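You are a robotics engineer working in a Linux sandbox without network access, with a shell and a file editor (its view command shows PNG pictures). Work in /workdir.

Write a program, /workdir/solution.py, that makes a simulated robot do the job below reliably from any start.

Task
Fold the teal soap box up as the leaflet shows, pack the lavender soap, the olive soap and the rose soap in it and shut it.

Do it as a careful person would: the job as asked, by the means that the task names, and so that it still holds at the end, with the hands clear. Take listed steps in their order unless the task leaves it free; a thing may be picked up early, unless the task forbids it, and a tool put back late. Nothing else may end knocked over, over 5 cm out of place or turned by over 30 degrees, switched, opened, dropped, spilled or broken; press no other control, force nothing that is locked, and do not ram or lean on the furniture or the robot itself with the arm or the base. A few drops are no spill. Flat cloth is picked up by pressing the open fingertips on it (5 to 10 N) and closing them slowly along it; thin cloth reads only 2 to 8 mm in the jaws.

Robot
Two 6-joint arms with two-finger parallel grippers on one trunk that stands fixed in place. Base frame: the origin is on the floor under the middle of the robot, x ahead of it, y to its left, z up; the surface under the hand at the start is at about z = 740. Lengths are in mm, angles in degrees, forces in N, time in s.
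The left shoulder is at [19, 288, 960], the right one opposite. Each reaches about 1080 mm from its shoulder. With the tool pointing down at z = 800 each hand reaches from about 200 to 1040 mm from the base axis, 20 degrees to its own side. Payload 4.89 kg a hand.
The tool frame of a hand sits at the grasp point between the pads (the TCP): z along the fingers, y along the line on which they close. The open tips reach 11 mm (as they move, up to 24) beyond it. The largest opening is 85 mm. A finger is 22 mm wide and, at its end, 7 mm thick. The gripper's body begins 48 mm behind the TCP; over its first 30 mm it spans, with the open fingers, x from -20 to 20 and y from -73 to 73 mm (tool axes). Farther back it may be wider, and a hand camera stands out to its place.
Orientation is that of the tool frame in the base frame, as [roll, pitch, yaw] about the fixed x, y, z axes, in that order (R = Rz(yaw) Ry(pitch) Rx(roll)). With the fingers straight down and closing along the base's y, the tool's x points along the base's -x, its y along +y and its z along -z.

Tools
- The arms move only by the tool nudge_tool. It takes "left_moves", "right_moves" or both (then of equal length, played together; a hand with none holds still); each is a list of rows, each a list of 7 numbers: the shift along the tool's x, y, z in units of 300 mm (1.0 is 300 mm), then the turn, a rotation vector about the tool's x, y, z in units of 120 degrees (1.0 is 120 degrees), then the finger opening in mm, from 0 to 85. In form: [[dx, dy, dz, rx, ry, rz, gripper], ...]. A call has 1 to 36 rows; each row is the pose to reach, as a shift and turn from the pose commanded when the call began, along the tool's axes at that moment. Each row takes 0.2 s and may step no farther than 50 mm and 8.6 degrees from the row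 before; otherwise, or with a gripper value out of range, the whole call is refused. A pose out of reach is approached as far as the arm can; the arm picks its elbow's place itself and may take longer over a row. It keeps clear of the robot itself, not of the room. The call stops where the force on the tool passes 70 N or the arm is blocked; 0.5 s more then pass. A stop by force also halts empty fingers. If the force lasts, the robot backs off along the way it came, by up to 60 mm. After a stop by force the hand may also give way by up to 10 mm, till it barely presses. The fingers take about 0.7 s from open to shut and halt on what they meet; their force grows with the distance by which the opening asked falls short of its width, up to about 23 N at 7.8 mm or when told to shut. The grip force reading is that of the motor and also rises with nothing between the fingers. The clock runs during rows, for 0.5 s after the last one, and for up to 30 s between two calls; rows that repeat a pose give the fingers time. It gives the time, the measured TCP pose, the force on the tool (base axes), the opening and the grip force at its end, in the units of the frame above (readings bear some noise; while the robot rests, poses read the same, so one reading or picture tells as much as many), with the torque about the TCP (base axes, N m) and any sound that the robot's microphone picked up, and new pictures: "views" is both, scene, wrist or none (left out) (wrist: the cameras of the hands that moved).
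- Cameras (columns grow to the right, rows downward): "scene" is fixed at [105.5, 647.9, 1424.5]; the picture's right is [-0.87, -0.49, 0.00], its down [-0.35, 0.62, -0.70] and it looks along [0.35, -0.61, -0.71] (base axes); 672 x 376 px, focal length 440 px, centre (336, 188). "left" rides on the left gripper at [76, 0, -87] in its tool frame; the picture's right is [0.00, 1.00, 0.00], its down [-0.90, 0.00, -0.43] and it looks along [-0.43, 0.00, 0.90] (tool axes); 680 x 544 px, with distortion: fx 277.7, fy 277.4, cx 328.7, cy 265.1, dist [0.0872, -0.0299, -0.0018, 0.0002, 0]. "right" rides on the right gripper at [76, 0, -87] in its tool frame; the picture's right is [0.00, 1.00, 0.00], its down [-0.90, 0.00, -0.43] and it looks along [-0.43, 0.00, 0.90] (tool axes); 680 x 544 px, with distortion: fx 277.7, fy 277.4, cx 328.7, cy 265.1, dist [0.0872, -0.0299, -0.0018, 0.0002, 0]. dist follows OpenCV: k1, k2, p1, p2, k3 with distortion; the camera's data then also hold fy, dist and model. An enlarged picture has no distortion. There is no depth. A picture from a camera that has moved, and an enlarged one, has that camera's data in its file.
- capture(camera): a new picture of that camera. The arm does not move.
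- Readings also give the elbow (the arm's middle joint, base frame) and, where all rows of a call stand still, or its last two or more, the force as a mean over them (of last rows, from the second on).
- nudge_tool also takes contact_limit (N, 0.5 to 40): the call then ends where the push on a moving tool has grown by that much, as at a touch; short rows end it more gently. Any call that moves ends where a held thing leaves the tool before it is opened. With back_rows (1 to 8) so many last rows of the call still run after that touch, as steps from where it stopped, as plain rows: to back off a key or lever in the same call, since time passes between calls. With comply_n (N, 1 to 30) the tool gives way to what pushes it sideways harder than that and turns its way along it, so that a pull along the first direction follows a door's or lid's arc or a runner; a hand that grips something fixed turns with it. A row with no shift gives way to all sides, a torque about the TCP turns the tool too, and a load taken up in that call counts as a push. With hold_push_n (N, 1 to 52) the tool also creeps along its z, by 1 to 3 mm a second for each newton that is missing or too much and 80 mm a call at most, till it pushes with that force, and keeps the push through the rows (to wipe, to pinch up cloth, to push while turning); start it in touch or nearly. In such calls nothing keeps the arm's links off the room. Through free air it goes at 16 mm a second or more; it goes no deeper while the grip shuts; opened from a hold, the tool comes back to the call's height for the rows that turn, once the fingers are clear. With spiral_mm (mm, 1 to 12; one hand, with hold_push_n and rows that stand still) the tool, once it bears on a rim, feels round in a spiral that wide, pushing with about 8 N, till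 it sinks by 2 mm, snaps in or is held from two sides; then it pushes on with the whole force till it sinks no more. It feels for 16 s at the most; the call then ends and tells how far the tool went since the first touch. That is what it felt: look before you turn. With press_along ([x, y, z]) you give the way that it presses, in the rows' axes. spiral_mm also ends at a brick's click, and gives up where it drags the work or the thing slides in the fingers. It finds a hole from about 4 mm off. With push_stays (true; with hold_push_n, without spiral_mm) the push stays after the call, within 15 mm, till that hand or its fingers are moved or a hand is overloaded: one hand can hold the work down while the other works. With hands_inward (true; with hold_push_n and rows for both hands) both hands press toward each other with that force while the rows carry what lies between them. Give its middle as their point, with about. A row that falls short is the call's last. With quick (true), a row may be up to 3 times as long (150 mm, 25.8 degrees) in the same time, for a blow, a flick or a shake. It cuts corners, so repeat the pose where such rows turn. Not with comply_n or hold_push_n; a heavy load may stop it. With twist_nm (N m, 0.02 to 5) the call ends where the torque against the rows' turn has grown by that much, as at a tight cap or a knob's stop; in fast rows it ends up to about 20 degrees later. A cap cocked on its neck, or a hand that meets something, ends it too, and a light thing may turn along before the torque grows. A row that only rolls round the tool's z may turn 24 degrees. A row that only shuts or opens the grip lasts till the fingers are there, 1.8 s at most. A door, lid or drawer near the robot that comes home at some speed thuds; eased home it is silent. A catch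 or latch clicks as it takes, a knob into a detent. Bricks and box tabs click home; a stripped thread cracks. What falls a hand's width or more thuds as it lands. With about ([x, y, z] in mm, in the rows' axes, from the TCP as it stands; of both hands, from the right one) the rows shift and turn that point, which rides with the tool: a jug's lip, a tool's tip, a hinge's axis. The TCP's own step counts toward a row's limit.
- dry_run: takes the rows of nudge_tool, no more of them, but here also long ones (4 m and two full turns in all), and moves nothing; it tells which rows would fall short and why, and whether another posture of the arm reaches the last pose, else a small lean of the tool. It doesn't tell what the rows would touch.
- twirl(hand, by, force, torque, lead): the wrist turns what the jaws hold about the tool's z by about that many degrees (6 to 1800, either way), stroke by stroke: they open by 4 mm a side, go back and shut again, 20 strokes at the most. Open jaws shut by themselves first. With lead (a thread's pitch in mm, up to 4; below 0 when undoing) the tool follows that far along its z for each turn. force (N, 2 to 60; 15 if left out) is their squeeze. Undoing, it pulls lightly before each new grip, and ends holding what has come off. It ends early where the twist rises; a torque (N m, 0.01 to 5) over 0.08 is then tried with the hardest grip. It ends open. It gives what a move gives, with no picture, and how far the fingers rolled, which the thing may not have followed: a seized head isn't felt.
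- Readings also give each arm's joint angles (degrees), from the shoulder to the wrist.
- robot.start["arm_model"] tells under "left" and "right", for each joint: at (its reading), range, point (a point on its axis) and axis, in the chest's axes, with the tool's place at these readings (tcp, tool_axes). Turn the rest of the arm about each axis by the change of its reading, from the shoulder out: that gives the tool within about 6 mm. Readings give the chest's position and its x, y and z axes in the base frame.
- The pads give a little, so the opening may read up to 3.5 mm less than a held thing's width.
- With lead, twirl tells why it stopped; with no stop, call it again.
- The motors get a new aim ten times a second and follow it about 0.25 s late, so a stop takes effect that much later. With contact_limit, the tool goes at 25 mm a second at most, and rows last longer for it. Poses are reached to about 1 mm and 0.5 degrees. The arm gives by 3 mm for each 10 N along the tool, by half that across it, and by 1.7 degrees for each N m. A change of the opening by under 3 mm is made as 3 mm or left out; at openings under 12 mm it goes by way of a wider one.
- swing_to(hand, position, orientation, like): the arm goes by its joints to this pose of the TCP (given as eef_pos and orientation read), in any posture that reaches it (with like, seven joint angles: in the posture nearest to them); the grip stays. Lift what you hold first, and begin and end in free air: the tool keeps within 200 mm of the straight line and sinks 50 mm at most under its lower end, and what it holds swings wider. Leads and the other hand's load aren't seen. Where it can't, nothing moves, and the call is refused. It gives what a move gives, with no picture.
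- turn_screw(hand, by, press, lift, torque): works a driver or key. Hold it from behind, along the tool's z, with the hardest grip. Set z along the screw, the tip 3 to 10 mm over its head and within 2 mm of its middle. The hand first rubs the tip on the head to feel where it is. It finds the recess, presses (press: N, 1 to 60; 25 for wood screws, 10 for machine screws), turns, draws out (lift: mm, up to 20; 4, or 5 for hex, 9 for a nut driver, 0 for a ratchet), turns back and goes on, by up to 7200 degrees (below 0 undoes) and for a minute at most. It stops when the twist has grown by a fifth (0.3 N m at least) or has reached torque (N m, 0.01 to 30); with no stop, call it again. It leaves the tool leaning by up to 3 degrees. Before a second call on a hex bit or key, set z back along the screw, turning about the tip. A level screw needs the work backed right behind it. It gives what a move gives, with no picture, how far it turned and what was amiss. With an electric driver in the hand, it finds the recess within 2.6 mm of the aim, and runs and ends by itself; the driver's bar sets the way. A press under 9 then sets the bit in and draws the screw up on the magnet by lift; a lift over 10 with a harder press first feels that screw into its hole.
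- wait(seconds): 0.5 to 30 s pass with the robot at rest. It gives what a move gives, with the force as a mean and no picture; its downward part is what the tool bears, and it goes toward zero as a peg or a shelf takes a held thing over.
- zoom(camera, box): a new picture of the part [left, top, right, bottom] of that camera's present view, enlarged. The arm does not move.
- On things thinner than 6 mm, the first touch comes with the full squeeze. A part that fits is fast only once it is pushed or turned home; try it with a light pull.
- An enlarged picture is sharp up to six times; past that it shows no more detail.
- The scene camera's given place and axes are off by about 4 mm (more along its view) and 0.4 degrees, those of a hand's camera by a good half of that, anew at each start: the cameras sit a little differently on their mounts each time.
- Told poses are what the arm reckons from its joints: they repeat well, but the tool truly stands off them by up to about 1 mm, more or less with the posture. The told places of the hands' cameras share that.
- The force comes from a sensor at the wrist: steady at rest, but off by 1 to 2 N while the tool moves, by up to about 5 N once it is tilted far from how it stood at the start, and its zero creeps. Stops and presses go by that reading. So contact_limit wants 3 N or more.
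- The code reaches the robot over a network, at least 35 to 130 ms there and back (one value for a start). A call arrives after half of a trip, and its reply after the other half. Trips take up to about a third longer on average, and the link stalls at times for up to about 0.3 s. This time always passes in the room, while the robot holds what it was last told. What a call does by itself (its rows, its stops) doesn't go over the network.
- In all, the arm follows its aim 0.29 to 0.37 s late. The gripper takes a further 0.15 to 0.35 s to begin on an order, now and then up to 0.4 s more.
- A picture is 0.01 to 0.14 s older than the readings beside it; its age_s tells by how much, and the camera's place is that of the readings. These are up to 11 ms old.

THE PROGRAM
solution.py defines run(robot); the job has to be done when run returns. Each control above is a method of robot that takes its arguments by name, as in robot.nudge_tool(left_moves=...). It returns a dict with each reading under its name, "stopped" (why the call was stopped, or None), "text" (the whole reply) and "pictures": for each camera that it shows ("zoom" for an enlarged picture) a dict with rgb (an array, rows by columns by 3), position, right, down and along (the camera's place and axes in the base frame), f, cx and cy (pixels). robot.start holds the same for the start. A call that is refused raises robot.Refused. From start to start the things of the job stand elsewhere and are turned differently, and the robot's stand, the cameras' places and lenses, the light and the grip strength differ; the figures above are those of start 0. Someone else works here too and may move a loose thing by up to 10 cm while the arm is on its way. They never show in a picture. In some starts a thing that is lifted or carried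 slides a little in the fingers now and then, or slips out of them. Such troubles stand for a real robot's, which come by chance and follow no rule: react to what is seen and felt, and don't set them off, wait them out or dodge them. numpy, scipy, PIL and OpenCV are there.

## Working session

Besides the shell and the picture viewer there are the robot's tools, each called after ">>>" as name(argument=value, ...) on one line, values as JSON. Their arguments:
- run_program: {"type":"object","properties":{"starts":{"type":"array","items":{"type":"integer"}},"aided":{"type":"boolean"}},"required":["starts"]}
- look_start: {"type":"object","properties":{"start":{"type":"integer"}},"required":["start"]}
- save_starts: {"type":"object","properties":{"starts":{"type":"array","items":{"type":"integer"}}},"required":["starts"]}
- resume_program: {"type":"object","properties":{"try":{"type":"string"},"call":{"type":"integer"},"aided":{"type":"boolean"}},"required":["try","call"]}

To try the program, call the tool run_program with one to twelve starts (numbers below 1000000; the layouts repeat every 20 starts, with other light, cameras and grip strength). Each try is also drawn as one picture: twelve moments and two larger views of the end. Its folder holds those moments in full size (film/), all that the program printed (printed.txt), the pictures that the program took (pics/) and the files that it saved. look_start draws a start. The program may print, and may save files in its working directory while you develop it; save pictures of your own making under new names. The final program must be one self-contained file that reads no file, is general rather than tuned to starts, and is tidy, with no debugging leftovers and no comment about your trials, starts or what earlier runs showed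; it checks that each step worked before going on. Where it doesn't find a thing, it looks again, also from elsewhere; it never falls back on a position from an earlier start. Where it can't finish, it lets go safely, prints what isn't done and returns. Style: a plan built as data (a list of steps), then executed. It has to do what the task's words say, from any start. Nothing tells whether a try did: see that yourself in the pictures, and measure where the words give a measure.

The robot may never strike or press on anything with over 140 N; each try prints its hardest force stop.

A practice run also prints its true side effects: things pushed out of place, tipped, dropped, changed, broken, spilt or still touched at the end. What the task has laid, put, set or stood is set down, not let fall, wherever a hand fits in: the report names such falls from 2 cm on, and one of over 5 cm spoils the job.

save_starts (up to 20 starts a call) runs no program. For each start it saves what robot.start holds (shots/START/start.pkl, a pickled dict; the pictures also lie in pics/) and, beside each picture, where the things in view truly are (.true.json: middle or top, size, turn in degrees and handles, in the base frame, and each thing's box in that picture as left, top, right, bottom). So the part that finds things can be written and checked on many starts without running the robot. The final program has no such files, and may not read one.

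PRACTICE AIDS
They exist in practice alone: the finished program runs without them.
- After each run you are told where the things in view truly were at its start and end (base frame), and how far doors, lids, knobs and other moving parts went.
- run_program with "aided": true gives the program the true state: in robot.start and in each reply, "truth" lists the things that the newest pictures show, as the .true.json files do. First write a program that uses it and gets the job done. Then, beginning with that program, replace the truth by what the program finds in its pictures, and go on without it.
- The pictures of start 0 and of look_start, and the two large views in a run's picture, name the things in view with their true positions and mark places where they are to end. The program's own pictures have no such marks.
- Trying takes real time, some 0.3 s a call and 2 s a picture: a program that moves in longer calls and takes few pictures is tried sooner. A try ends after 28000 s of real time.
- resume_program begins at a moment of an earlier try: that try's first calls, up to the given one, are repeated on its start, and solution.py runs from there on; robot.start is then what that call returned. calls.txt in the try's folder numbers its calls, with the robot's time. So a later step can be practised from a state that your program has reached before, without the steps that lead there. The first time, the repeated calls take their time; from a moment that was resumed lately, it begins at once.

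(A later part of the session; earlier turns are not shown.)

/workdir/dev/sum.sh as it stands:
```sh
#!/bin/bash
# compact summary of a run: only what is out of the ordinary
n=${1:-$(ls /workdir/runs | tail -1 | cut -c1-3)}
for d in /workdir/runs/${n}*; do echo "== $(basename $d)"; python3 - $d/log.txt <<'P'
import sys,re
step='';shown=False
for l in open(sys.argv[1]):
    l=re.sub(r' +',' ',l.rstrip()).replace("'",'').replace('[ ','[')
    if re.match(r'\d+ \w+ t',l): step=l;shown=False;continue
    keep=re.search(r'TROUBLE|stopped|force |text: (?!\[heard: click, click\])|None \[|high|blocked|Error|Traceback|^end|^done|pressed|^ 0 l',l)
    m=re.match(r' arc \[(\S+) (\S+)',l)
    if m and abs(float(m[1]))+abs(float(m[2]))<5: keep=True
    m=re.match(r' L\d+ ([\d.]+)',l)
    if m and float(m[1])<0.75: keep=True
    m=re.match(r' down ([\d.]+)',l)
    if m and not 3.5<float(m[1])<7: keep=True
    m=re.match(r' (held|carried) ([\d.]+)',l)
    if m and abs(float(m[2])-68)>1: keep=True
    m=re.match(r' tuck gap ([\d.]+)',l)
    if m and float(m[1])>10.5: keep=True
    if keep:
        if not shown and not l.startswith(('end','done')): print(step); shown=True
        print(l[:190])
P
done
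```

>>> run_program(starts=[0,22,26,30,31,33,35,38], aided=true)

```text
start 0: the program ran to its end; ended at 960 s after 373 calls; force stops 0; side effects: none; picture: runs/040_start0/film.png
truly, at the start (base frame, mm): teal soap box middle [487.0, 75.0, 741.0], turned 23.0 degrees; lavender soap middle [477.0, -227.0, 749.0], turned 165.0 degrees; teal soap box inside top [486.0, 77.0, 743.0], turned 23.0 degrees; olive soap middle [619.0, -219.0, 749.0], turned 57.0 degrees; rose soap middle [568.0, -321.0, 749.0], turned 32.0 degrees; teal soap box right side middle [601.0, 123.0, 741.0], turned to 0.0 degrees (shut 90.0, open 0.0); teal soap box right back ear middle [565.0, 209.0, 741.0], turned to 0.0 degrees (shut 90.0, open 0.0); teal soap box back wall middle [450.0, 162.0, 741.0], turned to -0.0 degrees (shut 90.0, open 0.0); teal soap box right front ear middle [638.0, 34.0, 741.0], turned to -0.0 degrees (shut 90.0, open 0.0); teal soap box front wall middle [523.0, -12.0, 741.0], turned to -0.0 degrees (shut 90.0, open 0.0); box leaflet middle [796.0, 81.0, 873.0], turned -85.0 degrees; teal soap box wall top middle [533.0, -36.0, 741.0], turned to -0.0 degrees (shut 90.0, open 0.0); teal soap box right lid wing middle [520.0, 291.0, 741.0], turned to 0.0 degrees (shut 90.0, open 0.0); teal soap box lid middle [416.0, 244.0, 741.0], turned to 0.0 degrees (shut 90.0, open 0.0); teal soap box inner wall middle [543.0, -59.0, 741.0], turned to 0.0 degrees (shut 90.0, open 0.0); teal soap box left side middle [372.0, 27.0, 741.0], turned to 0.0 degrees (shut 90.0, open 0.0)
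truly, at the end (base frame, mm): teal soap box wall top middle [446.0, -116.0, 787.0], turned to 88.0 degrees (shut 90.0, open 0.0); teal soap box front wall middle [446.0, -119.0, 764.0], turned to 89.3 degrees (shut 90.0, open 0.0); teal soap box lid flap middle [447.0, -108.0, 767.0], turned to 86.1 degrees (shut 90.0, open 0.0); teal soap box inner wall middle [447.0, -112.0, 765.0], turned to 91.0 degrees (shut 90.0, open 0.0); teal soap box lid middle [455.0, -41.0, 786.0], turned to 93.4 degrees (shut 90.0, open 0.0); teal soap box right lid wing middle [551.0, -55.0, 769.0], turned to 89.8 degrees (shut 90.0, open 0.0); teal soap box left lid wing middle [359.0, -32.0, 769.0], turned to 90.0 degrees (shut 90.0, open 0.0); teal soap box right side middle [555.0, -60.0, 764.0], turned to 89.8 degrees (shut 90.0, open 0.0); teal soap box left side middle [354.0, -36.0, 764.0], turned to 90.4 degrees (shut 90.0, open 0.0); teal soap box back wall middle [463.0, 24.0, 764.0], turned to 87.2 degrees (shut 90.0, open 0.0); box leaflet middle [796.0, 81.0, 873.0], turned -85.0 degrees
truly, parts that move: teal soap box right side turns from 90 (shut) to 0 (open) degrees: 0 at the start, 0 to 146.5 on the way, 89.8 at the end; teal soap box right back ear turns from 90 (shut) to 0 (open) degrees: 0 at the start, -27.9 to 154.2 on the way, 89.4 at the end; teal soap box back wall turns from 90 (shut) to 0 (open) degrees: -0 at the start, -0.2 to 90.6 on the way, 87.2 at the end; teal soap box right front ear turns from 90 (shut) to 0 (open) degrees: -0 at the start, -27.9 to 154.1 on the way, 89.6 at the end; teal soap box front wall turns from 90 (shut) to 0 (open) degrees: -0 at the start, -0 to 90.7 on the way, 89.3 at the end; teal soap box wall top turns from 90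 (shut) to 0 (open) degrees: -0 at the start, -0 to 98.2 on the way, 88 at the end; teal soap box right lid wing turns from 90 (shut) to 0 (open) degrees: 0 at the start, 0 to 151.7 on the way, 89.8 at the end; teal soap box lid turns from 90 (shut) to 0 (open) degrees: 0 at the start, -0.1 to 93.4 on the way, 93.4 at the end

start 22: the program ran to its end; ended at 980 s after 392 calls; force stops 0; side effects: none; picture: runs/040_start22/film.png
truly, at the start (base frame, mm): teal soap box middle [582.0, 191.0, 741.0], turned -32.0 degrees; lavender soap middle [459.0, -95.0, 749.0], turned 18.0 degrees; teal soap box inside top [583.0, 192.0, 743.0], turned -32.0 degrees; olive soap middle [609.0, -99.0, 749.0], turned 163.0 degrees; rose soap middle [745.0, -104.0, 749.0], turned 99.0 degrees; teal soap box back wall middle [632.0, 271.0, 741.0], turned to -0.0 degrees (shut 90.0, open 0.0); teal soap box right side middle [687.0, 125.0, 741.0], turned to 0.0 degrees (shut 90.0, open 0.0); teal soap box right back ear middle [737.0, 204.0, 741.0], turned to 0.0 degrees (shut 90.0, open 0.0); teal soap box front wall middle [532.0, 111.0, 741.0], turned to -0.0 degrees (shut 90.0, open 0.0); teal soap box lid middle [680.0, 346.0, 741.0], turned to -0.0 degrees (shut 90.0, open 0.0); teal soap box left side middle [477.0, 257.0, 741.0], turned to 0.0 degrees (shut 90.0, open 0.0); teal soap box left back ear middle [527.0, 336.0, 741.0], turned to 0.0 degrees (shut 90.0, open 0.0); teal soap box wall top middle [518.0, 89.0, 741.0], turned to -0.0 degrees (shut 90.0, open 0.0); teal soap box right lid wing middle [778.0, 288.0, 741.0], turned to 0.0 degrees (shut 90.0, open 0.0); teal soap box right front ear middle [636.0, 43.0, 741.0], turned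 to -0.0 degrees (shut 90.0, open 0.0); teal soap box inner wall middle [505.0, 68.0, 741.0], turned to 0.0 degrees (shut 90.0, open 0.0)
truly, at the end (base frame, mm): teal soap box wall top middle [588.0, 111.0, 787.0], turned to 88.2 degrees (shut 90.0, open 0.0); teal soap box front wall middle [587.0, 108.0, 764.0], turned to 89.3 degrees (shut 90.0, open 0.0); teal soap box inner wall middle [588.0, 115.0, 765.0], turned to 90.9 degrees (shut 90.0, open 0.0); teal soap box lid flap middle [589.0, 120.0, 765.0], turned to 85.6 degrees (shut 90.0, open 0.0); teal soap box lid middle [598.0, 186.0, 785.0], turned to 94.0 degrees (shut 90.0, open 0.0); teal soap box right lid wing middle [694.0, 170.0, 768.0], turned to 91.1 degrees (shut 90.0, open 0.0); teal soap box left lid wing middle [502.0, 197.0, 768.0], turned to 89.7 degrees (shut 90.0, open 0.0); teal soap box right side middle [698.0, 165.0, 764.0], turned to 89.6 degrees (shut 90.0, open 0.0); teal soap box left side middle [497.0, 193.0, 764.0], turned to 89.8 degrees (shut 90.0, open 0.0); teal soap box back wall middle [607.0, 251.0, 764.0], turned to 87.3 degrees (shut 90.0, open 0.0); box leaflet middle [944.0, 181.0, 873.0], turned -93.0 degrees
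truly, parts that move: teal soap box back wall turns from 90 (shut) to 0 (open) degrees: -0 at the start, -0.1 to 90.6 on the way, 87.3 at the end; teal soap box right side turns from 90 (shut) to 0 (open) degrees: 0 at the start, 0 to 145.7 on the way, 89.6 at the end; teal soap box right back ear turns from 90 (shut) to 0 (open) degrees: 0 at the start, -26.8 to 154.8 on the way, 89.5 at the end; teal soap box front wall turns from 90 (shut) to 0 (open) degrees: -0 at the start, -0 to 90.8 on the way, 89.3 at the end; teal soap box lid turns from 90 (shut) to 0 (open) degrees: -0 at the start, -0 to 94 on the way, 94 at the end; teal soap box left side turns from 90 (shut) to 0 (open) degrees: 0 at the start, 0 to 147.1 on the way, 89.8 at the end; teal soap box left back ear turns from 90 (shut) to 0 (open) degrees: 0 at the start, -30.2 to 155.3 on the way, 89.7 at the end; teal soap box wall top turns from 90 (shut) to 0 (open) degrees: -0 at the start, -0 to 98 on the way, 88.2 at the end

start 26: the program ran to its end; ended at 954 s after 376 calls; force stops 0; side effects: none; picture: runs/040_start26/film.png
truly, at the start (base frame, mm): teal soap box middle [522.0, 85.0, 741.0], turned -18.0 degrees; lavender soap middle [437.0, -147.0, 749.0], turned 102.0 degrees; teal soap box inside top [522.0, 87.0, 743.0], turned -18.0 degrees; olive soap middle [412.0, -274.0, 749.0], turned -109.0 degrees; rose soap middle [636.0, -92.0, 749.0], turned 17.0 degrees; teal soap box back wall middle [550.0, 175.0, 741.0], turned to -0.0 degrees (shut 90.0, open 0.0); teal soap box lid middle [578.0, 260.0, 741.0], turned to -0.0 degrees (shut 90.0, open 0.0); teal soap box left back ear middle [432.0, 212.0, 741.0], turned to 0.0 degrees (shut 90.0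, open 0.0); teal soap box left lid wing middle [470.0, 297.0, 741.0], turned to 0.0 degrees (shut 90.0, open 0.0); teal soap box left side middle [403.0, 123.0, 741.0], turned to 0.0 degrees (shut 90.0, open 0.0); teal soap box right back ear middle [668.0, 136.0, 741.0], turned to 0.0 degrees (shut 90.0, open 0.0); teal soap box right lid wing middle [687.0, 228.0, 741.0], turned to 0.0 degrees (shut 90.0, open 0.0); teal soap box right side middle [640.0, 47.0, 741.0], turned to 0.0 degrees (shut 90.0, open 0.0); teal soap box lid flap middle [603.0, 340.0, 741.0], turned to 0.0 degrees (shut 90.0, open 0.0); teal soap box front wall middle [493.0, -5.0, 741.0], turned to -0.0 degrees (shut 90.0, open 0.0); box leaflet middle [828.0, 243.0, 873.0], turned -103.0 degrees
truly, at the end (base frame, mm): teal soap box wall top middle [536.0, -27.0, 787.0], turned to 87.7 degrees (shut 90.0, open 0.0); teal soap box front wall middle [536.0, -31.0, 764.0], turned to 89.3 degrees (shut 90.0, open 0.0); teal soap box lid flap middle [536.0, -19.0, 767.0], turned to 86.3 degrees (shut 90.0, open 0.0); teal soap box inner wall middle [536.0, -24.0, 765.0], turned to 91.4 degrees (shut 90.0, open 0.0); teal soap box lid middle [532.0, 48.0, 786.0], turned to 93.2 degrees (shut 90.0, open 0.0); teal soap box right lid wing middle [629.0, 50.0, 769.0], turned to 90.7 degrees (shut 90.0, open 0.0); teal soap box left lid wing middle [435.0, 40.0, 769.0], turned to 90.1 degrees (shut 90.0, open 0.0); teal soap box right side middle [634.0, 46.0, 764.0], turned to 89.8 degrees (shut 90.0, open 0.0); teal soap box left side middle [431.0, 36.0, 764.0], turned to 89.6 degrees (shut 90.0, open 0.0); teal soap box back wall middle [529.0, 114.0, 764.0], turned to 87.2 degrees (shut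 90.0, open 0.0); box leaflet middle [828.0, 243.0, 873.0], turned -103.0 degrees
truly, parts that move: teal soap box back wall turns from 90 (shut) to 0 (open) degrees: -0 at the start, -0.1 to 90.6 on the way, 87.2 at the end; teal soap box lid turns from 90 (shut) to 0 (open) degrees: -0 at the start, -0.1 to 93.2 on the way, 93.2 at the end; teal soap box left back ear turns from 90 (shut) to 0 (open) degrees: 0 at the start, -26 to 154.2 on the way, 89.3 at the end; teal soap box left lid wing turns from 90 (shut) to 0 (open) degrees: 0 at the start, 0 to 153.9 on the way, 90.1 at the end; teal soap box left side turns from 90 (shut) to 0 (open) degrees: 0 at the start, 0 to 145.4 on the way, 89.6 at the end; teal soap box right back ear turns from 90 (shut) to 0 (open) degrees: 0 at the start, -27.9 to 156.4 on the way, 89.4 at the end; teal soap box right lid wing turns from 90 (shut) to 0 (open) degrees: 0 at the start, 0 to 153.1 on the way, 90.7 at the end; teal soap box right side turns from 90 (shut) to 0 (open) degrees: 0 at the start, 0 to 146.4 on the way, 89.8 at the end

start 30: the program ran to its end; ended at 1066 s after 406 calls; force stops 0; side effects: none; picture: runs/040_start30/film.png
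truly, at the start (base frame, mm): teal soap box middle [445.0, -35.0, 741.0], turned 0.0 degrees; lavender soap middle [360.0, -290.0, 749.0], turned 50.0 degrees; teal soap box inside top [445.0, -33.0, 743.0], turned 0.0 degrees; olive soap middle [611.0, -320.0, 749.0], turned 108.0 degrees; rose soap middle [611.0, -222.0, 749.0], turned -158.0 degrees; box leaflet middle [745.0, 173.0, 873.0], turned -97.0 degrees; teal soap box right back ear middle [570.0, 58.0, 741.0], turned to 0.0 degrees (shut 90.0, open 0.0); teal soap box right lid wing middle [561.0, 151.0, 741.0], turned to 0.0 degrees (shut 90.0, open 0.0); teal soap box back wall middle [446.0, 60.0, 741.0], turned to -0.0 degrees (shut 90.0, open 0.0); teal soap box lid middle [447.0, 149.0, 741.0], turned to -0.0 degrees (shut 90.0, open 0.0); teal soap box right side middle [570.0, -36.0, 741.0], turned to 0.0 degrees (shut 90.0, open 0.0); teal soap box lid flap middle [448.0, 233.0, 741.0], turned to 0.0 degrees (shut 90.0, open 0.0); teal soap box left lid wing middle [333.0, 152.0, 741.0], turned to 0.0 degrees (shut 90.0, open 0.0); teal soap box left back ear middle [322.0, 60.0, 741.0], turned to 0.0 degrees (shut 90.0, open 0.0); teal soap box right front ear middle [569.0, -132.0, 741.0], turned to -0.0 degrees (shut 90.0, open 0.0); teal soap box front wall middle [445.0, -129.0, 741.0], turned to -0.0 degrees (shut 90.0, open 0.0)
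truly, at the end (base frame, mm): teal soap box wall top middle [430.0, -136.0, 787.0], turned to 88.1 degrees (shut 90.0, open 0.0); teal soap box front wall middle [430.0, -139.0, 764.0], turned to 89.3 degrees (shut 90.0, open 0.0); teal soap box lid flap middle [430.0, -128.0, 767.0], turned to 86.4 degrees (shut 90.0, open 0.0); teal soap box inner wall middle [430.0, -132.0, 765.0], turned to 91.0 degrees (shut 90.0, open 0.0); teal soap box lid middle [429.0, -60.0, 786.0], turned to 93.2 degrees (shut 90.0, open 0.0); teal soap box right lid wing middle [526.0, -62.0, 769.0], turned to 90.4 degrees (shut 90.0, open 0.0); teal soap box left lid wing middle [332.0, -64.0, 769.0], turned to 89.8 degrees (shut 90.0, open 0.0); teal soap box right side middle [531.0, -66.0, 764.0], turned to 89.2 degrees (shut 90.0, open 0.0); teal soap box left side middle [327.0, -69.0, 764.0], turned to 89.3 degrees (shut 90.0, open 0.0); teal soap box back wall middle [428.0, 5.0, 764.0], turned to 87.2 degrees (shut 90.0, open 0.0); box leaflet middle [745.0, 173.0, 873.0], turned -97.0 degrees
truly, parts that move: teal soap box right back ear turns from 90 (shut) to 0 (open) degrees: 0 at the start, -27.4 to 154.2 on the way, 89.7 at the end; teal soap box right lid wing turns from 90 (shut) to 0 (open) degrees: 0 at the start, 0 to 152.3 on the way, 90.4 at the end; teal soap box back wall turns from 90 (shut) to 0 (open) degrees: -0 at the start, -0.2 to 90.6 on the way, 87.2 at the end; teal soap box lid turns from 90 (shut) to 0 (open) degrees: -0 at the start, -0.1 to 93.2 on the way, 93.2 at the end; teal soap box right side turns from 90 (shut) to 0 (open) degrees: 0 at the start, 0 to 145.9 on the way, 89.2 at the end; teal soap box lid flap turns from 90 (shut) to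 0 (open) degrees: 0 at the start, 0 to 106.4 on the way, 86.4 at the end; teal soap box left lid wing turns from 90 (shut) to 0 (open) degrees: 0 at the start, 0 to 153.9 on the way, 89.8 at the end; teal soap box left back ear turns from 90 (shut) to 0 (open) degrees: 0 at the start, -42.7 to 154 on the way, 89.3 at the end
shut the lid: the lid does not stay shut
shut the lid: the lid does not stay shut
shut the lid: the lid does not stay shut
shut the lid: the lid does not stay shut

start 31: the program ran to its end; ended at 1004 s after 389 calls; force stops 0; side effects: none; picture: runs/040_start31/film.png
truly, at the start (base frame, mm): teal soap box middle [444.0, 170.0, 741.0], turned 0.0 degrees; teal soap box inside top [444.0, 172.0, 743.0], turned 0.0 degrees; olive soap middle [503.0, -140.0, 749.0], turned 78.0 degrees; rose soap middle [415.0, -69.0, 749.0], turned -143.0 degrees; box leaflet middle [767.0, 224.0, 873.0], turned -73.0 degrees; teal soap box right lid wing middle [559.0, 356.0, 741.0], turned to 0.0 degrees (shut 90.0, open 0.0); teal soap box right back ear middle [569.0, 264.0, 741.0], turned to 0.0 degrees (shut 90.0, open 0.0); teal soap box right side middle [569.0, 170.0, 741.0], turned to 0.0 degrees (shut 90.0, open 0.0); teal soap box lid middle [445.0, 353.0, 741.0], turned to -0.0 degrees (shut 90.0, open 0.0); teal soap box lid flap middle [445.0, 438.0, 741.0], turned to 0.0 degrees (shut 90.0, open 0.0); teal soap box back wall middle [445.0, 264.0, 741.0], turned to -0.0 degrees (shut 90.0, open 0.0); teal soap box right front ear middle [568.0, 73.0, 741.0], turned to -0.0 degrees (shut 90.0, open 0.0); teal soap box left lid wing middle [331.0, 357.0, 741.0], turned to 0.0 degrees (shut 90.0, open 0.0);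 teal soap box left back ear middle [321.0, 264.0, 741.0], turned to 0.0 degrees (shut 90.0, open 0.0); teal soap box front wall middle [444.0, 76.0, 741.0], turned to -0.0 degrees (shut 90.0, open 0.0)
truly, at the end (base frame, mm): teal soap box wall top middle [376.0, 314.0, 787.0], turned to 88.3 degrees (shut 90.0, open 0.0); teal soap box front wall middle [374.0, 311.0, 764.0], turned to 89.3 degrees (shut 90.0, open 0.0); teal soap box lid flap middle [380.0, 322.0, 767.0], turned to 86.2 degrees (shut 90.0, open 0.0); teal soap box inner wall middle [378.0, 318.0, 765.0], turned to 90.8 degrees (shut 90.0, open 0.0); teal soap box lid middle [410.0, 381.0, 786.0], turned to 93.3 degrees (shut 90.0, open 0.0); teal soap box right lid wing middle [495.0, 335.0, 769.0], turned to 91.7 degrees (shut 90.0, open 0.0); teal soap box left lid wing middle [323.0, 423.0, 769.0], turned to 89.7 degrees (shut 90.0, open 0.0); teal soap box left side middle [317.0, 422.0, 764.0], turned to 89.2 degrees (shut 90.0, open 0.0); teal soap box right side middle [498.0, 329.0, 764.0], turned to 89.9 degrees (shut 90.0, open 0.0); teal soap box back wall middle [440.0, 440.0, 764.0], turned to 87.2 degrees (shut 90.0, open 0.0)
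truly, parts that move: teal soap box right lid wing turns from 90 (shut) to 0 (open) degrees: 0 at the start, 0 to 154.5 on the way, 91.7 at the end; teal soap box right back ear turns from 90 (shut) to 0 (open) degrees: 0 at the start, -42.2 to 153.6 on the way, 89.4 at the end; teal soap box right side turns from 90 (shut) to 0 (open) degrees: 0 at the start, 0 to 150 on the way, 89.9 at the end; teal soap box lid turns from 90 (shut) to 0 (open) degrees: -0 at the start, -0.2 to 93.3 on the way, 93.3 at the end; teal soap box lid flap turns from 90 (shut) to 0 (open) degrees: 0 at the start, 0 to 101.9 on the way, 86.2 at the end; teal soap box back wall turns from 90 (shut) to 0 (open) degrees: -0 at the start, -0.6 to 90.6 on the way, 87.2 at the end; teal soap box right front ear turns from 90 (shut) to 0 (open) degrees: -0 at the start, -42.3 to 153 on the way, 89.6 at the end; teal soap box left lid wing turns from 90 (shut) to 0 (open) degrees: 0 at the start, 0 to 153.3 on the way, 89.7 at the end
shut the lid: the lid does not stay shut

start 33: the program ran to its end; ended at 642 s after 244 calls; force stops 0; side effects: wr gift box is still touched; picture: runs/040_start33/film.png
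truly, at the start (base frame, mm): teal soap box middle [361.0, 157.0, 741.0], turned -19.0 degrees; lavender soap middle [344.0, -122.0, 749.0], turned 81.0 degrees; teal soap box inside top [361.0, 159.0, 743.0], turned -19.0 degrees; olive soap middle [328.0, -266.0, 749.0], turned -106.0 degrees; rose soap middle [539.0, -142.0, 749.0], turned 172.0 degrees; teal soap box right back ear middle [509.0, 204.0, 741.0], turned to 0.0 degrees (shut 90.0, open 0.0); teal soap box right lid wing middle [530.0, 295.0, 741.0], turned to 0.0 degrees (shut 90.0, open 0.0); teal soap box back wall middle [392.0, 246.0, 741.0], turned to -0.0 degrees (shut 90.0, open 0.0); box leaflet middle [724.0, 51.0, 873.0], turned -88.0 degrees; teal soap box right side middle [478.0, 116.0, 741.0], turned to 0.0 degrees (shut 90.0, open 0.0); teal soap box lid middle [422.0, 330.0, 741.0], turned to 0.0 degrees (shut 90.0, open 0.0); teal soap box lid flap middle [450.0, 410.0, 741.0], turned to 0.0 degrees (shut 90.0, open 0.0); teal soap box right front ear middle [446.0, 25.0, 741.0], turned to -0.0 degrees (shut 90.0, open 0.0); teal soap box left lid wing middle [316.0, 371.0, 741.0], turned to 0.0 degrees (shut 90.0, open 0.0); teal soap box left back ear middle [275.0, 287.0, 741.0], turned to 0.0 degrees (shut 90.0, open 0.0); teal soap box front wall middle [329.0, 68.0, 741.0], turned to -0.0 degrees (shut 90.0, open 0.0)
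truly, at the end (base frame, mm): teal soap box middle [391.0, 112.0, 741.0], turned -32.0 degrees; lavender soap middle [344.0, -122.0, 749.0], turned 81.0 degrees; teal soap box inside top [392.0, 114.0, 743.0], turned -32.0 degrees; olive soap middle [328.0, -266.0, 749.0], turned -106.0 degrees; rose soap middle [539.0, -142.0, 749.0], turned 172.0 degrees; teal soap box back wall middle [440.0, 193.0, 742.0], turned to 0.0 degrees (shut 90.0, open 0.0); teal soap box right back ear middle [492.0, 129.0, 765.0], turned to 91.9 degrees (shut 90.0, open 0.0); teal soap box left back ear middle [360.0, 210.0, 765.0], turned to 92.1 degrees (shut 90.0, open 0.0); teal soap box right side middle [478.0, 59.0, 764.0], turned to 87.4 degrees (shut 90.0, open 0.0); teal soap box left side middle [303.0, 166.0, 764.0], turned to 87.4 degrees (shut 90.0, open 0.0); teal soap box lid middle [487.0, 268.0, 742.0], turned to -0.0 degrees (shut 90.0, open 0.0); teal soap box inner wall middle [350.0, 45.0, 792.0], turned to 74.8 degrees (shut 90.0, open 0.0); teal soap box front wall middle [346.0, 39.0, 759.0], turned to 52.4 degrees (shut 90.0, open 0.0); teal soap box right front ear middle [418.0, 15.0, 765.0], turned to 88.3 degrees (shut 90.0, open 0.0); teal soap box left front ear middle [292.0, 92.0, 765.0], turned to 88.3 degrees (shut 90.0, open 0.0); teal soap box wall top middle [339.0, 27.0, 781.0], turned to 32.1 degrees (shut 90.0, open 0.0)
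truly, parts that move: teal soap box right back ear turns from 90 (shut) to 0 (open) degrees: 0 at the start, -27.9 to 155.5 on the way, 91.9 at the end; teal soap box right lid wing turns from 90 (shut) to 0 (open) degrees: 0 at the start, 0 to 0 on the way, 0 at the end; teal soap box back wall turns from 90 (shut) to 0 (open) degrees: -0 at the start, -0.2 to 2.6 on the way, 0 at the end; teal soap box right side turns from 90 (shut) to 0 (open) degrees: 0 at the start, 0 to 146.5 on the way, 87.4 at the end; teal soap box lid turns from 90 (shut) to 0 (open) degrees: 0 at the start, -0.1 to 0.1 on the way, -0 at the end; teal soap box lid flap turns from 90 (shut) to 0 (open) degrees: 0 at the start, 0 to 0 on the way, 0 at the end; teal soap box right front ear turns from 90 (shut) to 0 (open) degrees: -0 at the start, -27.9 to 153.5 on the way, 88.3 at the end; teal soap box left lid wing turns from 90 (shut) to 0 (open) degrees: 0 at the start, 0 to 0 on the way, 0 at the end
fold the near front ear in: a move ended early (out of reach)
tuck the inner wall in over the ears: the box does not look as expected
tuck the inner wall in over the ears: the box does not look as expected
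tuck the inner wall in over the ears: the box does not look as expected
tuck the inner wall in over the ears: the box does not look as expected

start 35: the program ran to its end; ended at 149 s after 64 calls; force stops 0; side effects: wr gift box is still touched; wr gift box left side is still touched; picture: runs/040_start35/film.png
truly, at the start (base frame, mm): teal soap box middle [475.0, 259.0, 741.0], turned 15.0 degrees; lavender soap middle [327.0, -66.0, 749.0], turned 169.0 degrees; teal soap box inside top [475.0, 260.0, 743.0], turned 15.0 degrees; olive soap middle [365.0, -239.0, 749.0], turned -33.0 degrees; rose soap middle [440.0, 19.0, 749.0], turned 112.0 degrees; teal soap box right lid wing middle [538.0, 468.0, 741.0], turned to 0.0 degrees (shut 90.0, open 0.0); teal soap box right back ear middle [571.0, 381.0, 741.0], turned to 0.0 degrees (shut 90.0, open 0.0); teal soap box lid middle [429.0, 436.0, 741.0], turned to 0.0 degrees (shut 90.0, open 0.0); teal soap box back wall middle [451.0, 350.0, 741.0], turned to -0.0 degrees (shut 90.0, open 0.0); teal soap box right side middle [595.0, 290.0, 741.0], turned to 0.0 degrees (shut 90.0, open 0.0); teal soap box lid flap middle [407.0, 518.0, 741.0], turned to 0.0 degrees (shut 90.0, open 0.0); teal soap box right front ear middle [620.0, 196.0, 741.0], turned to -0.0 degrees (shut 90.0, open 0.0); teal soap box left lid wing middle [318.0, 410.0, 741.0], turned to 0.0 degrees (shut 90.0, open 0.0); teal soap box left back ear middle [332.0, 318.0, 741.0], turned to 0.0 degrees (shut 90.0, open 0.0); teal soap box front wall middle [499.0, 167.0, 741.0], turned to -0.0 degrees (shut 90.0, open 0.0); teal soap box left side middle [355.0, 227.0, 741.0], turned to 0.0 degrees (shut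 90.0, open 0.0)
truly, at the end (base frame, mm): teal soap box middle [499.0, 288.0, 741.0], turned -21.0 degrees; lavender soap middle [327.0, -66.0, 749.0], turned 169.0 degrees; teal soap box inside top [500.0, 289.0, 743.0], turned -21.0 degrees; olive soap middle [365.0, -239.0, 749.0], turned -33.0 degrees; rose soap middle [440.0, 19.0, 749.0], turned 112.0 degrees; teal soap box left side middle [409.0, 322.0, 763.0], turned to 104.3 degrees (shut 90.0, open 0.0); teal soap box back wall middle [533.0, 376.0, 741.0], turned to 0.0 degrees (shut 90.0, open 0.0); teal soap box left front ear middle [375.0, 232.0, 763.0], turned to 0.0 degrees (shut 90.0, open 0.0); teal soap box right side middle [595.0, 251.0, 764.0], turned to 87.1 degrees (shut 90.0, open 0.0); teal soap box right back ear middle [634.0, 336.0, 764.0], turned to -13.6 degrees (shut 90.0, open 0.0); teal soap box left back ear middle [443.0, 409.0, 763.0], turned to 0.2 degrees (shut 90.0, open 0.0); teal soap box front wall middle [466.0, 200.0, 742.0], turned to 0.0 degrees (shut 90.0, open 0.0); teal soap box lid middle [564.0, 459.0, 742.0], turned to -0.0 degrees (shut 90.0, open 0.0); teal soap box wall top middle [456.0, 176.0, 742.0], turned to -0.0 degrees (shut 90.0, open 0.0); teal soap box right front ear middle [567.0, 159.0, 764.0], turned to -13.6 degrees (shut 90.0, open 0.0); teal soap box right lid wing middle [672.0, 421.0, 742.0], turned to 0.0 degrees (shut 90.0, open 0.0)
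truly, parts that move: teal soap box right lid wing turns from 90 (shut) to 0 (open) degrees: 0 at the start, 0 to 0 on the way, 0 at the end; teal soap box right back ear turns from 90 (shut) to 0 (open) degrees: 0 at the start, -29.5 to 0 on the way, -13.6 at the end; teal soap box lid turns from 90 (shut) to 0 (open) degrees: 0 at the start, 0 to 0.1 on the way, -0 at the end; teal soap box back wall turns from 90 (shut) to 0 (open) degrees: -0 at the start, -0.1 to -0 on the way, 0 at the end; teal soap box right side turns from 90 (shut) to 0 (open) degrees: 0 at the start, 0 to 147 on the way, 87.1 at the end; teal soap box lid flap turns from 90 (shut) to 0 (open) degrees: 0 at the start, 0 to 0 on the way, 0 at the end; teal soap box right front ear turns from 90 (shut) to 0 (open) degrees: -0 at the start, -29.6 to -0 on the way, -13.6 at the end; teal soap box left lid wing turns from 90 (shut) to 0 (open) degrees: 0 at the start, 0 to 0.1 on the way, 0.1 at the end
fold the other side up: a move ended early (out of reach)
fold the other side up: a move ended early (out of reach)
fold the other side up: a move ended early (out of reach)
fold the other side up: a move ended early (out of reach)

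start 38: the program ran to its end; ended at 944 s after 375 calls; force stops 0; side effects: none; picture: runs/040_start38/film.png
truly, at the start (base frame, mm): teal soap box middle [414.0, 82.0, 741.0], turned -7.0 degrees; lavender soap middle [592.0, -183.0, 749.0], turned -20.0 degrees; teal soap box inside top [414.0, 84.0, 743.0], turned -7.0 degrees; olive soap middle [508.0, -263.0, 749.0], turned -166.0 degrees; rose soap middle [339.0, -178.0, 749.0], turned -153.0 degrees; box leaflet middle [743.0, 143.0, 873.0], turned -100.0 degrees; teal soap box right back ear middle [549.0, 159.0, 741.0], turned to 0.0 degrees (shut 90.0, open 0.0); teal soap box right side middle [537.0, 66.0, 741.0], turned to 0.0 degrees (shut 90.0, open 0.0); teal soap box right lid wing middle [550.0, 252.0, 741.0], turned to 0.0 degrees (shut 90.0, open 0.0); teal soap box right front ear middle [525.0, -30.0, 741.0], turned to -0.0 degrees (shut 90.0, open 0.0); teal soap box back wall middle [426.0, 176.0, 741.0], turned to -0.0 degrees (shut 90.0, open 0.0); teal soap box lid middle [437.0, 264.0, 741.0], turned to -0.0 degrees (shut 90.0, open 0.0); teal soap box front wall middle [402.0, -12.0, 741.0], turned to -0.0 degrees (shut 90.0, open 0.0); teal soap box lid flap middle [447.0, 348.0, 741.0], turned to 0.0 degrees (shut 90.0, open 0.0); teal soap box wall top middle [399.0, -37.0, 741.0], turned to -0.0 degrees (shut 90.0, open 0.0); teal soap box inner wall middle [396.0, -62.0, 741.0], turned to 0.0 degrees (shut 90.0, open 0.0)
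truly, at the end (base frame, mm): teal soap box wall top middle [484.0, -98.0, 787.0], turned to 88.1 degrees (shut 90.0, open 0.0); teal soap box front wall middle [484.0, -101.0, 764.0], turned to 89.3 degrees (shut 90.0, open 0.0); teal soap box inner wall middle [483.0, -94.0, 765.0], turned to 91.0 degrees (shut 90.0, open 0.0); teal soap box lid flap middle [482.0, -90.0, 767.0], turned to 86.1 degrees (shut 90.0, open 0.0); teal soap box lid middle [473.0, -23.0, 786.0], turned to 93.5 degrees (shut 90.0, open 0.0); teal soap box right lid wing middle [569.0, -12.0, 769.0], turned to 90.4 degrees (shut 90.0, open 0.0); teal soap box left lid wing middle [377.0, -39.0, 769.0], turned to 90.3 degrees (shut 90.0, open 0.0); teal soap box right side middle [575.0, -16.0, 764.0], turned to 89.3 degrees (shut 90.0, open 0.0); teal soap box left side middle [373.0, -44.0, 764.0], turned to 89.5 degrees (shut 90.0, open 0.0); teal soap box back wall middle [464.0, 42.0, 764.0], turned to 87.2 degrees (shut 90.0, open 0.0); box leaflet middle [743.0, 143.0, 873.0], turned -100.0 degrees
truly, parts that move: teal soap box right back ear turns from 90 (shut) to 0 (open) degrees: 0 at the start, -26.5 to 155.7 on the way, 89.3 at the end; teal soap box right side turns from 90 (shut) to 0 (open) degrees: 0 at the start, 0 to 145.5 on the way, 89.3 at the end; teal soap box right lid wing turns from 90 (shut) to 0 (open) degrees: 0 at the start, 0 to 152.7 on the way, 90.4 at the end; teal soap box right front ear turns from 90 (shut) to 0 (open) degrees: -0 at the start, -26.5 to 153.8 on the way, 89.6 at the end; teal soap box back wall turns from 90 (shut) to 0 (open) degrees: -0 at the start, -0.1 to 90.6 on the way, 87.2 at the end; teal soap box lid turns from 90 (shut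) to 0 (open) degrees: -0 at the start, -1.4 to 93.5 on the way, 93.5 at the end; teal soap box front wall turns from 90 (shut) to 0 (open) degrees: -0 at the start, -0 to 90.8 on the way, 89.3 at the end; teal soap box lid flap turns from 90 (shut) to 0 (open) degrees: 0 at the start, 0 to 102.2 on the way, 86.1 at the end
```

```bash
cd /workdir && dev/sum.sh
```

```text
== 040_start0
17 pack t763.5
 down 1.8179693222980404
18 pack t806.3
 down 3.3179121088445527
20 shut t879.1
 0 l[-0.3 8.1 56.6] F[0.4 0.8 2.7] r[0.6 -129.5 120.2] F[-0.7 -0.2 -0.6] {lid: 89.4, flap: 90.1, bw: 88.7} [454. -48.]
 pressed l[0.2 201.4 280.7] F[-0.1 0.1 -0.1] r[0.2 -44.1 46.6] F[-0.3 -0.9 1.5] {lid: 93.4, flap: 86.1, bw: None} [454. -48.]
done t959.5
end {iw: 91.0, lid: 93.4, wt: 88.0, flap: 86.1, fw: 89.8, FW: 89.3, ffe: 89.6, bw: 44.9, fbe: 90.5, nw: 90.0, nfe: 89.6, ns: 90.4, fs: 89.8, nbe: 90.9}
== 040_start22
16 pack t693.9
 carried 59.3 [0.3 -0.2 0. ] [477.6 -33.6 21.8] stopped in row 6 (right hand): the held thing left the tool; the commanded pose is now the measured one
 down 21.818941942640663
17 pack t764.5
 carried 60.1 [-0.1 0.2 0. ] [606.4 9.7 32.8] stopped in row 9 (right hand): the held thing left the tool; the commanded pose is now the measured one
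 down 32.81794071559307
 down 7.317940715593068
20 shut t901.5
 0 l[0.5 7.8 55.4] F[1.9 1.3 5.3] r[0.2 -129.8 119.6] F[-0.2 0.3 -0.1] {lid: 90.4, flap: 89.6, bw: 89.5} [597. 179.]
 pressed l[-0.1 200.9 279.7] F[1.2 0.9 1.3] r[0.2 -44. 46.3] F[0. 0. 2.] {lid: 94.0, flap: 85.6, bw: None} [597. 179.]
done t979.5
end {iw: 90.9, wt: 88.2, lid: 94.0, flap: 85.6, FW: 89.3, fw: 91.1, ffe: 89.6, bw: 45.3, fbe: 91.3, nw: 89.7, nfe: 89.6, nbe: 91.7, ns: 89.8, fs: 89.6}
== 040_start26
20 shut t875.0
 0 l[1. 7.8 56.5] F[-1. 0.1 5. ] r[0.1 -130.1 119.9] F[0.5 0.8 0.9] {lid: 88.3, flap: 91.6, bw: 90.0} [532. 41.]
 pressed l[0.5 200.2 280.9] F[-0.3 -1. 0.7] r[0.3 -44.5 47.1] F[0.3 -0.3 2.5] {lid: 93.1, flap: 86.4, bw: None} [532. 41.]
done t954.1
end {iw: 91.4, wt: 87.7, lid: 93.2, flap: 86.3, FW: 89.3, fw: 90.7, ffe: 89.6, bw: 45.3, fbe: 92.1, nw: 90.1, nfe: 89.6, fs: 89.8, ns: 89.6, nbe: 90.2}
== 040_start30
18 pack t788.0
 down 3.0179407155929994
20 shut t861.0
 0 l[1.2 6.8 55.7] F[-0.5 0.5 5.1] r[0.4 -128.9 120.8] F[0.3 0. 0.2] {lid: 90.3, flap: 89.5, bw: 88.9} [429. -67.]
 pressed l[-0.9 200.3 280. ] F[0.5 -0.2 0.2] r[-0.3 -44.2 47. ] F[-1.1 -1. 1.6] {lid: 93.0, flap: 86.5, bw: 87.2} [429. -67.]
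TROUBLE the lid does not stay shut
 pressed l[0.1 200.5 280.2] F[-0.3 -0.3 0.7] r[0.4 -45. 46.5] F[-0.7 -0.6 1.8] {lid: 93.1, flap: 86.4, bw: 87.2} [429. -67.]
TROUBLE the lid does not stay shut
 pressed l[0.5 200.2 280.2] F[0.1 0.6 0.5] r[0. -44.6 46.4] F[-1.4 -0.2 0.9] {lid: 93.2, flap: 86.4, bw: 87.2} [429. -67.]
TROUBLE the lid does not stay shut
 pressed l[-0.5 199.5 279.9] F[0.2 0.1 1.2] r[-0.6 -43.3 47.2] F[0.1 -0. -0.6] {lid: 93.2, flap: 86.4, bw: 87.2} [429. -67.]
TROUBLE the lid does not stay shut
end {iw: 91.0, lid: 93.2, wt: 88.1, flap: 86.4, FW: 89.3, fw: 90.4, ffe: 89.6, bw: 87.2, fbe: 89.7, nw: 89.8, nfe: 89.6, fs: 89.2, ns: 89.3, nbe: 89.3}
== 040_start31
16 pack t718.4
 down 8.618884723610222
20 shut t884.8
 0 l[1.7 6.9 55.8] F[1.6 -0.4 2.8] r[-0.1 -130.1 120.1] F[-1.2 0.6 -0.1] {lid: 90.7, flap: 89.1, bw: 88.8} [407. 375.]
 pressed l[0. 200.4 281.1] F[0.1 -0. -0.6] r[-0.3 -43.6 46.8] F[-0.3 -0. 2.2] {lid: 93.3, flap: 86.2, bw: 87.2} [407. 375.]
TROUBLE the lid does not stay shut
 pressed l[0.5 200. 280.5] F[0. -0.1 -0.3] r[-0.8 -43.4 46.8] F[-0.7 0.3 1. ] {lid: 93.3, flap: 86.2, bw: 87.2} [407. 375.]
done t1003.4
end {iw: 90.8, lid: 93.3, wt: 88.3, flap: 86.2, FW: 89.3, fw: 91.7, ffe: 89.6, bw: 87.2, fbe: 90.8, nw: 89.7, nfe: 89.6, fs: 89.9, nbe: 89.4, ns: 89.2}
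== 040_start33
7 fold_ear t274.4
 text: ["right hand out of reach, approached as far as the arm can: row 13 (row 13: the arm would meet the robots body; short by 6.0 mm and 0.0 degrees)"]
TROUBLE a move ended early (out of reach)
9 tuck_inner_wall t406.9
 L32 0.44 FW90/52 wt77/29 iw102/74
TROUBLE the box does not look as expected
 L36 0.51 FW90/52 wt77/31 iw102/75
TROUBLE the box does not look as expected
 L40 0.50 FW90/52 wt77/32 iw102/75
TROUBLE the box does not look as expected
 L44 0.53 FW90/52 wt77/32 iw102/75
TROUBLE the box does not look as expected
end {iw: 74.8, wt: 32.1, lid: -0.0, flap: 0.0, FW: 52.4, fw: 0.0, ffe: 88.3, bw: 0.0, fbe: 91.9, nw: 0.0, nfe: 88.3, ns: 87.4, fs: 87.4, nbe: 92.1}
== 040_start35
3 fold_side t101.5
 text: [right hand out of reach, approached as far as the arm can: row 17 (row 17: the arm would meet the other arm; short by 7.0 mm and 0.0 degrees)]
TROUBLE a move ended early (out of reach)
 text: [left hand out of reach, approached as far as the arm can: row 3 (row 3: the arm would meet the other arm; short by 7.0 mm and 0.0 degrees)]
 force left [1.3 -1.8 32. ] [22.1 31. 6.7]
TROUBLE a move ended early (out of reach)
 text: [left hand out of reach, approached as far as the arm can: row 2 (row 2: the arm would meet the other arm; short by 3.0 mm and 0.0 degrees)]
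TROUBLE a move ended early (out of reach)
 text: [left hand out of reach, approached as far as the arm can: row 2 (row 2: the arm would meet the other arm; short by 4.0 mm and 0.0 degrees)]
 force left [1. -1.6 32. ] [22.1 31. 6.7]
TROUBLE a move ended early (out of reach)
end {iw: -0.0, wt: 0.0, lid: 0.0, flap: 0.0, FW: 0.0, fw: 0.0, ffe: -13.6, bw: 0.0, fbe: -13.6, nw: 0.1, nfe: 0.0, ns: 0.0, fs: 87.1, nbe: 0.2}
== 040_start38
17 pack t749.6
 down 3.318283994396552
20 shut t864.8
 0 l[0.5 7.1 56.5] F[1.2 1.7 4.6] r[0.2 -129.3 120. ] F[-0.7 0.1 -0.5] {lid: 89.1, flap: 90.7, bw: 89.5} [474. -30.]
 pressed l[0.5 200.9 280.2] F[0.4 -0.2 0.7] r[0.3 -43.7 46.4] F[-1.8 0.6 1.1] {lid: 93.4, flap: 86.1, bw: None} [474. -30.]
done t944.0
end {iw: 91.0, lid: 93.5, wt: 88.1, flap: 86.1, fw: 90.4, FW: 89.3, ffe: 89.6, bw: 45.3, fbe: 91.7, nw: 90.3, nfe: 89.6, ns: 89.5, fs: 89.3, nbe: 89.8}
```

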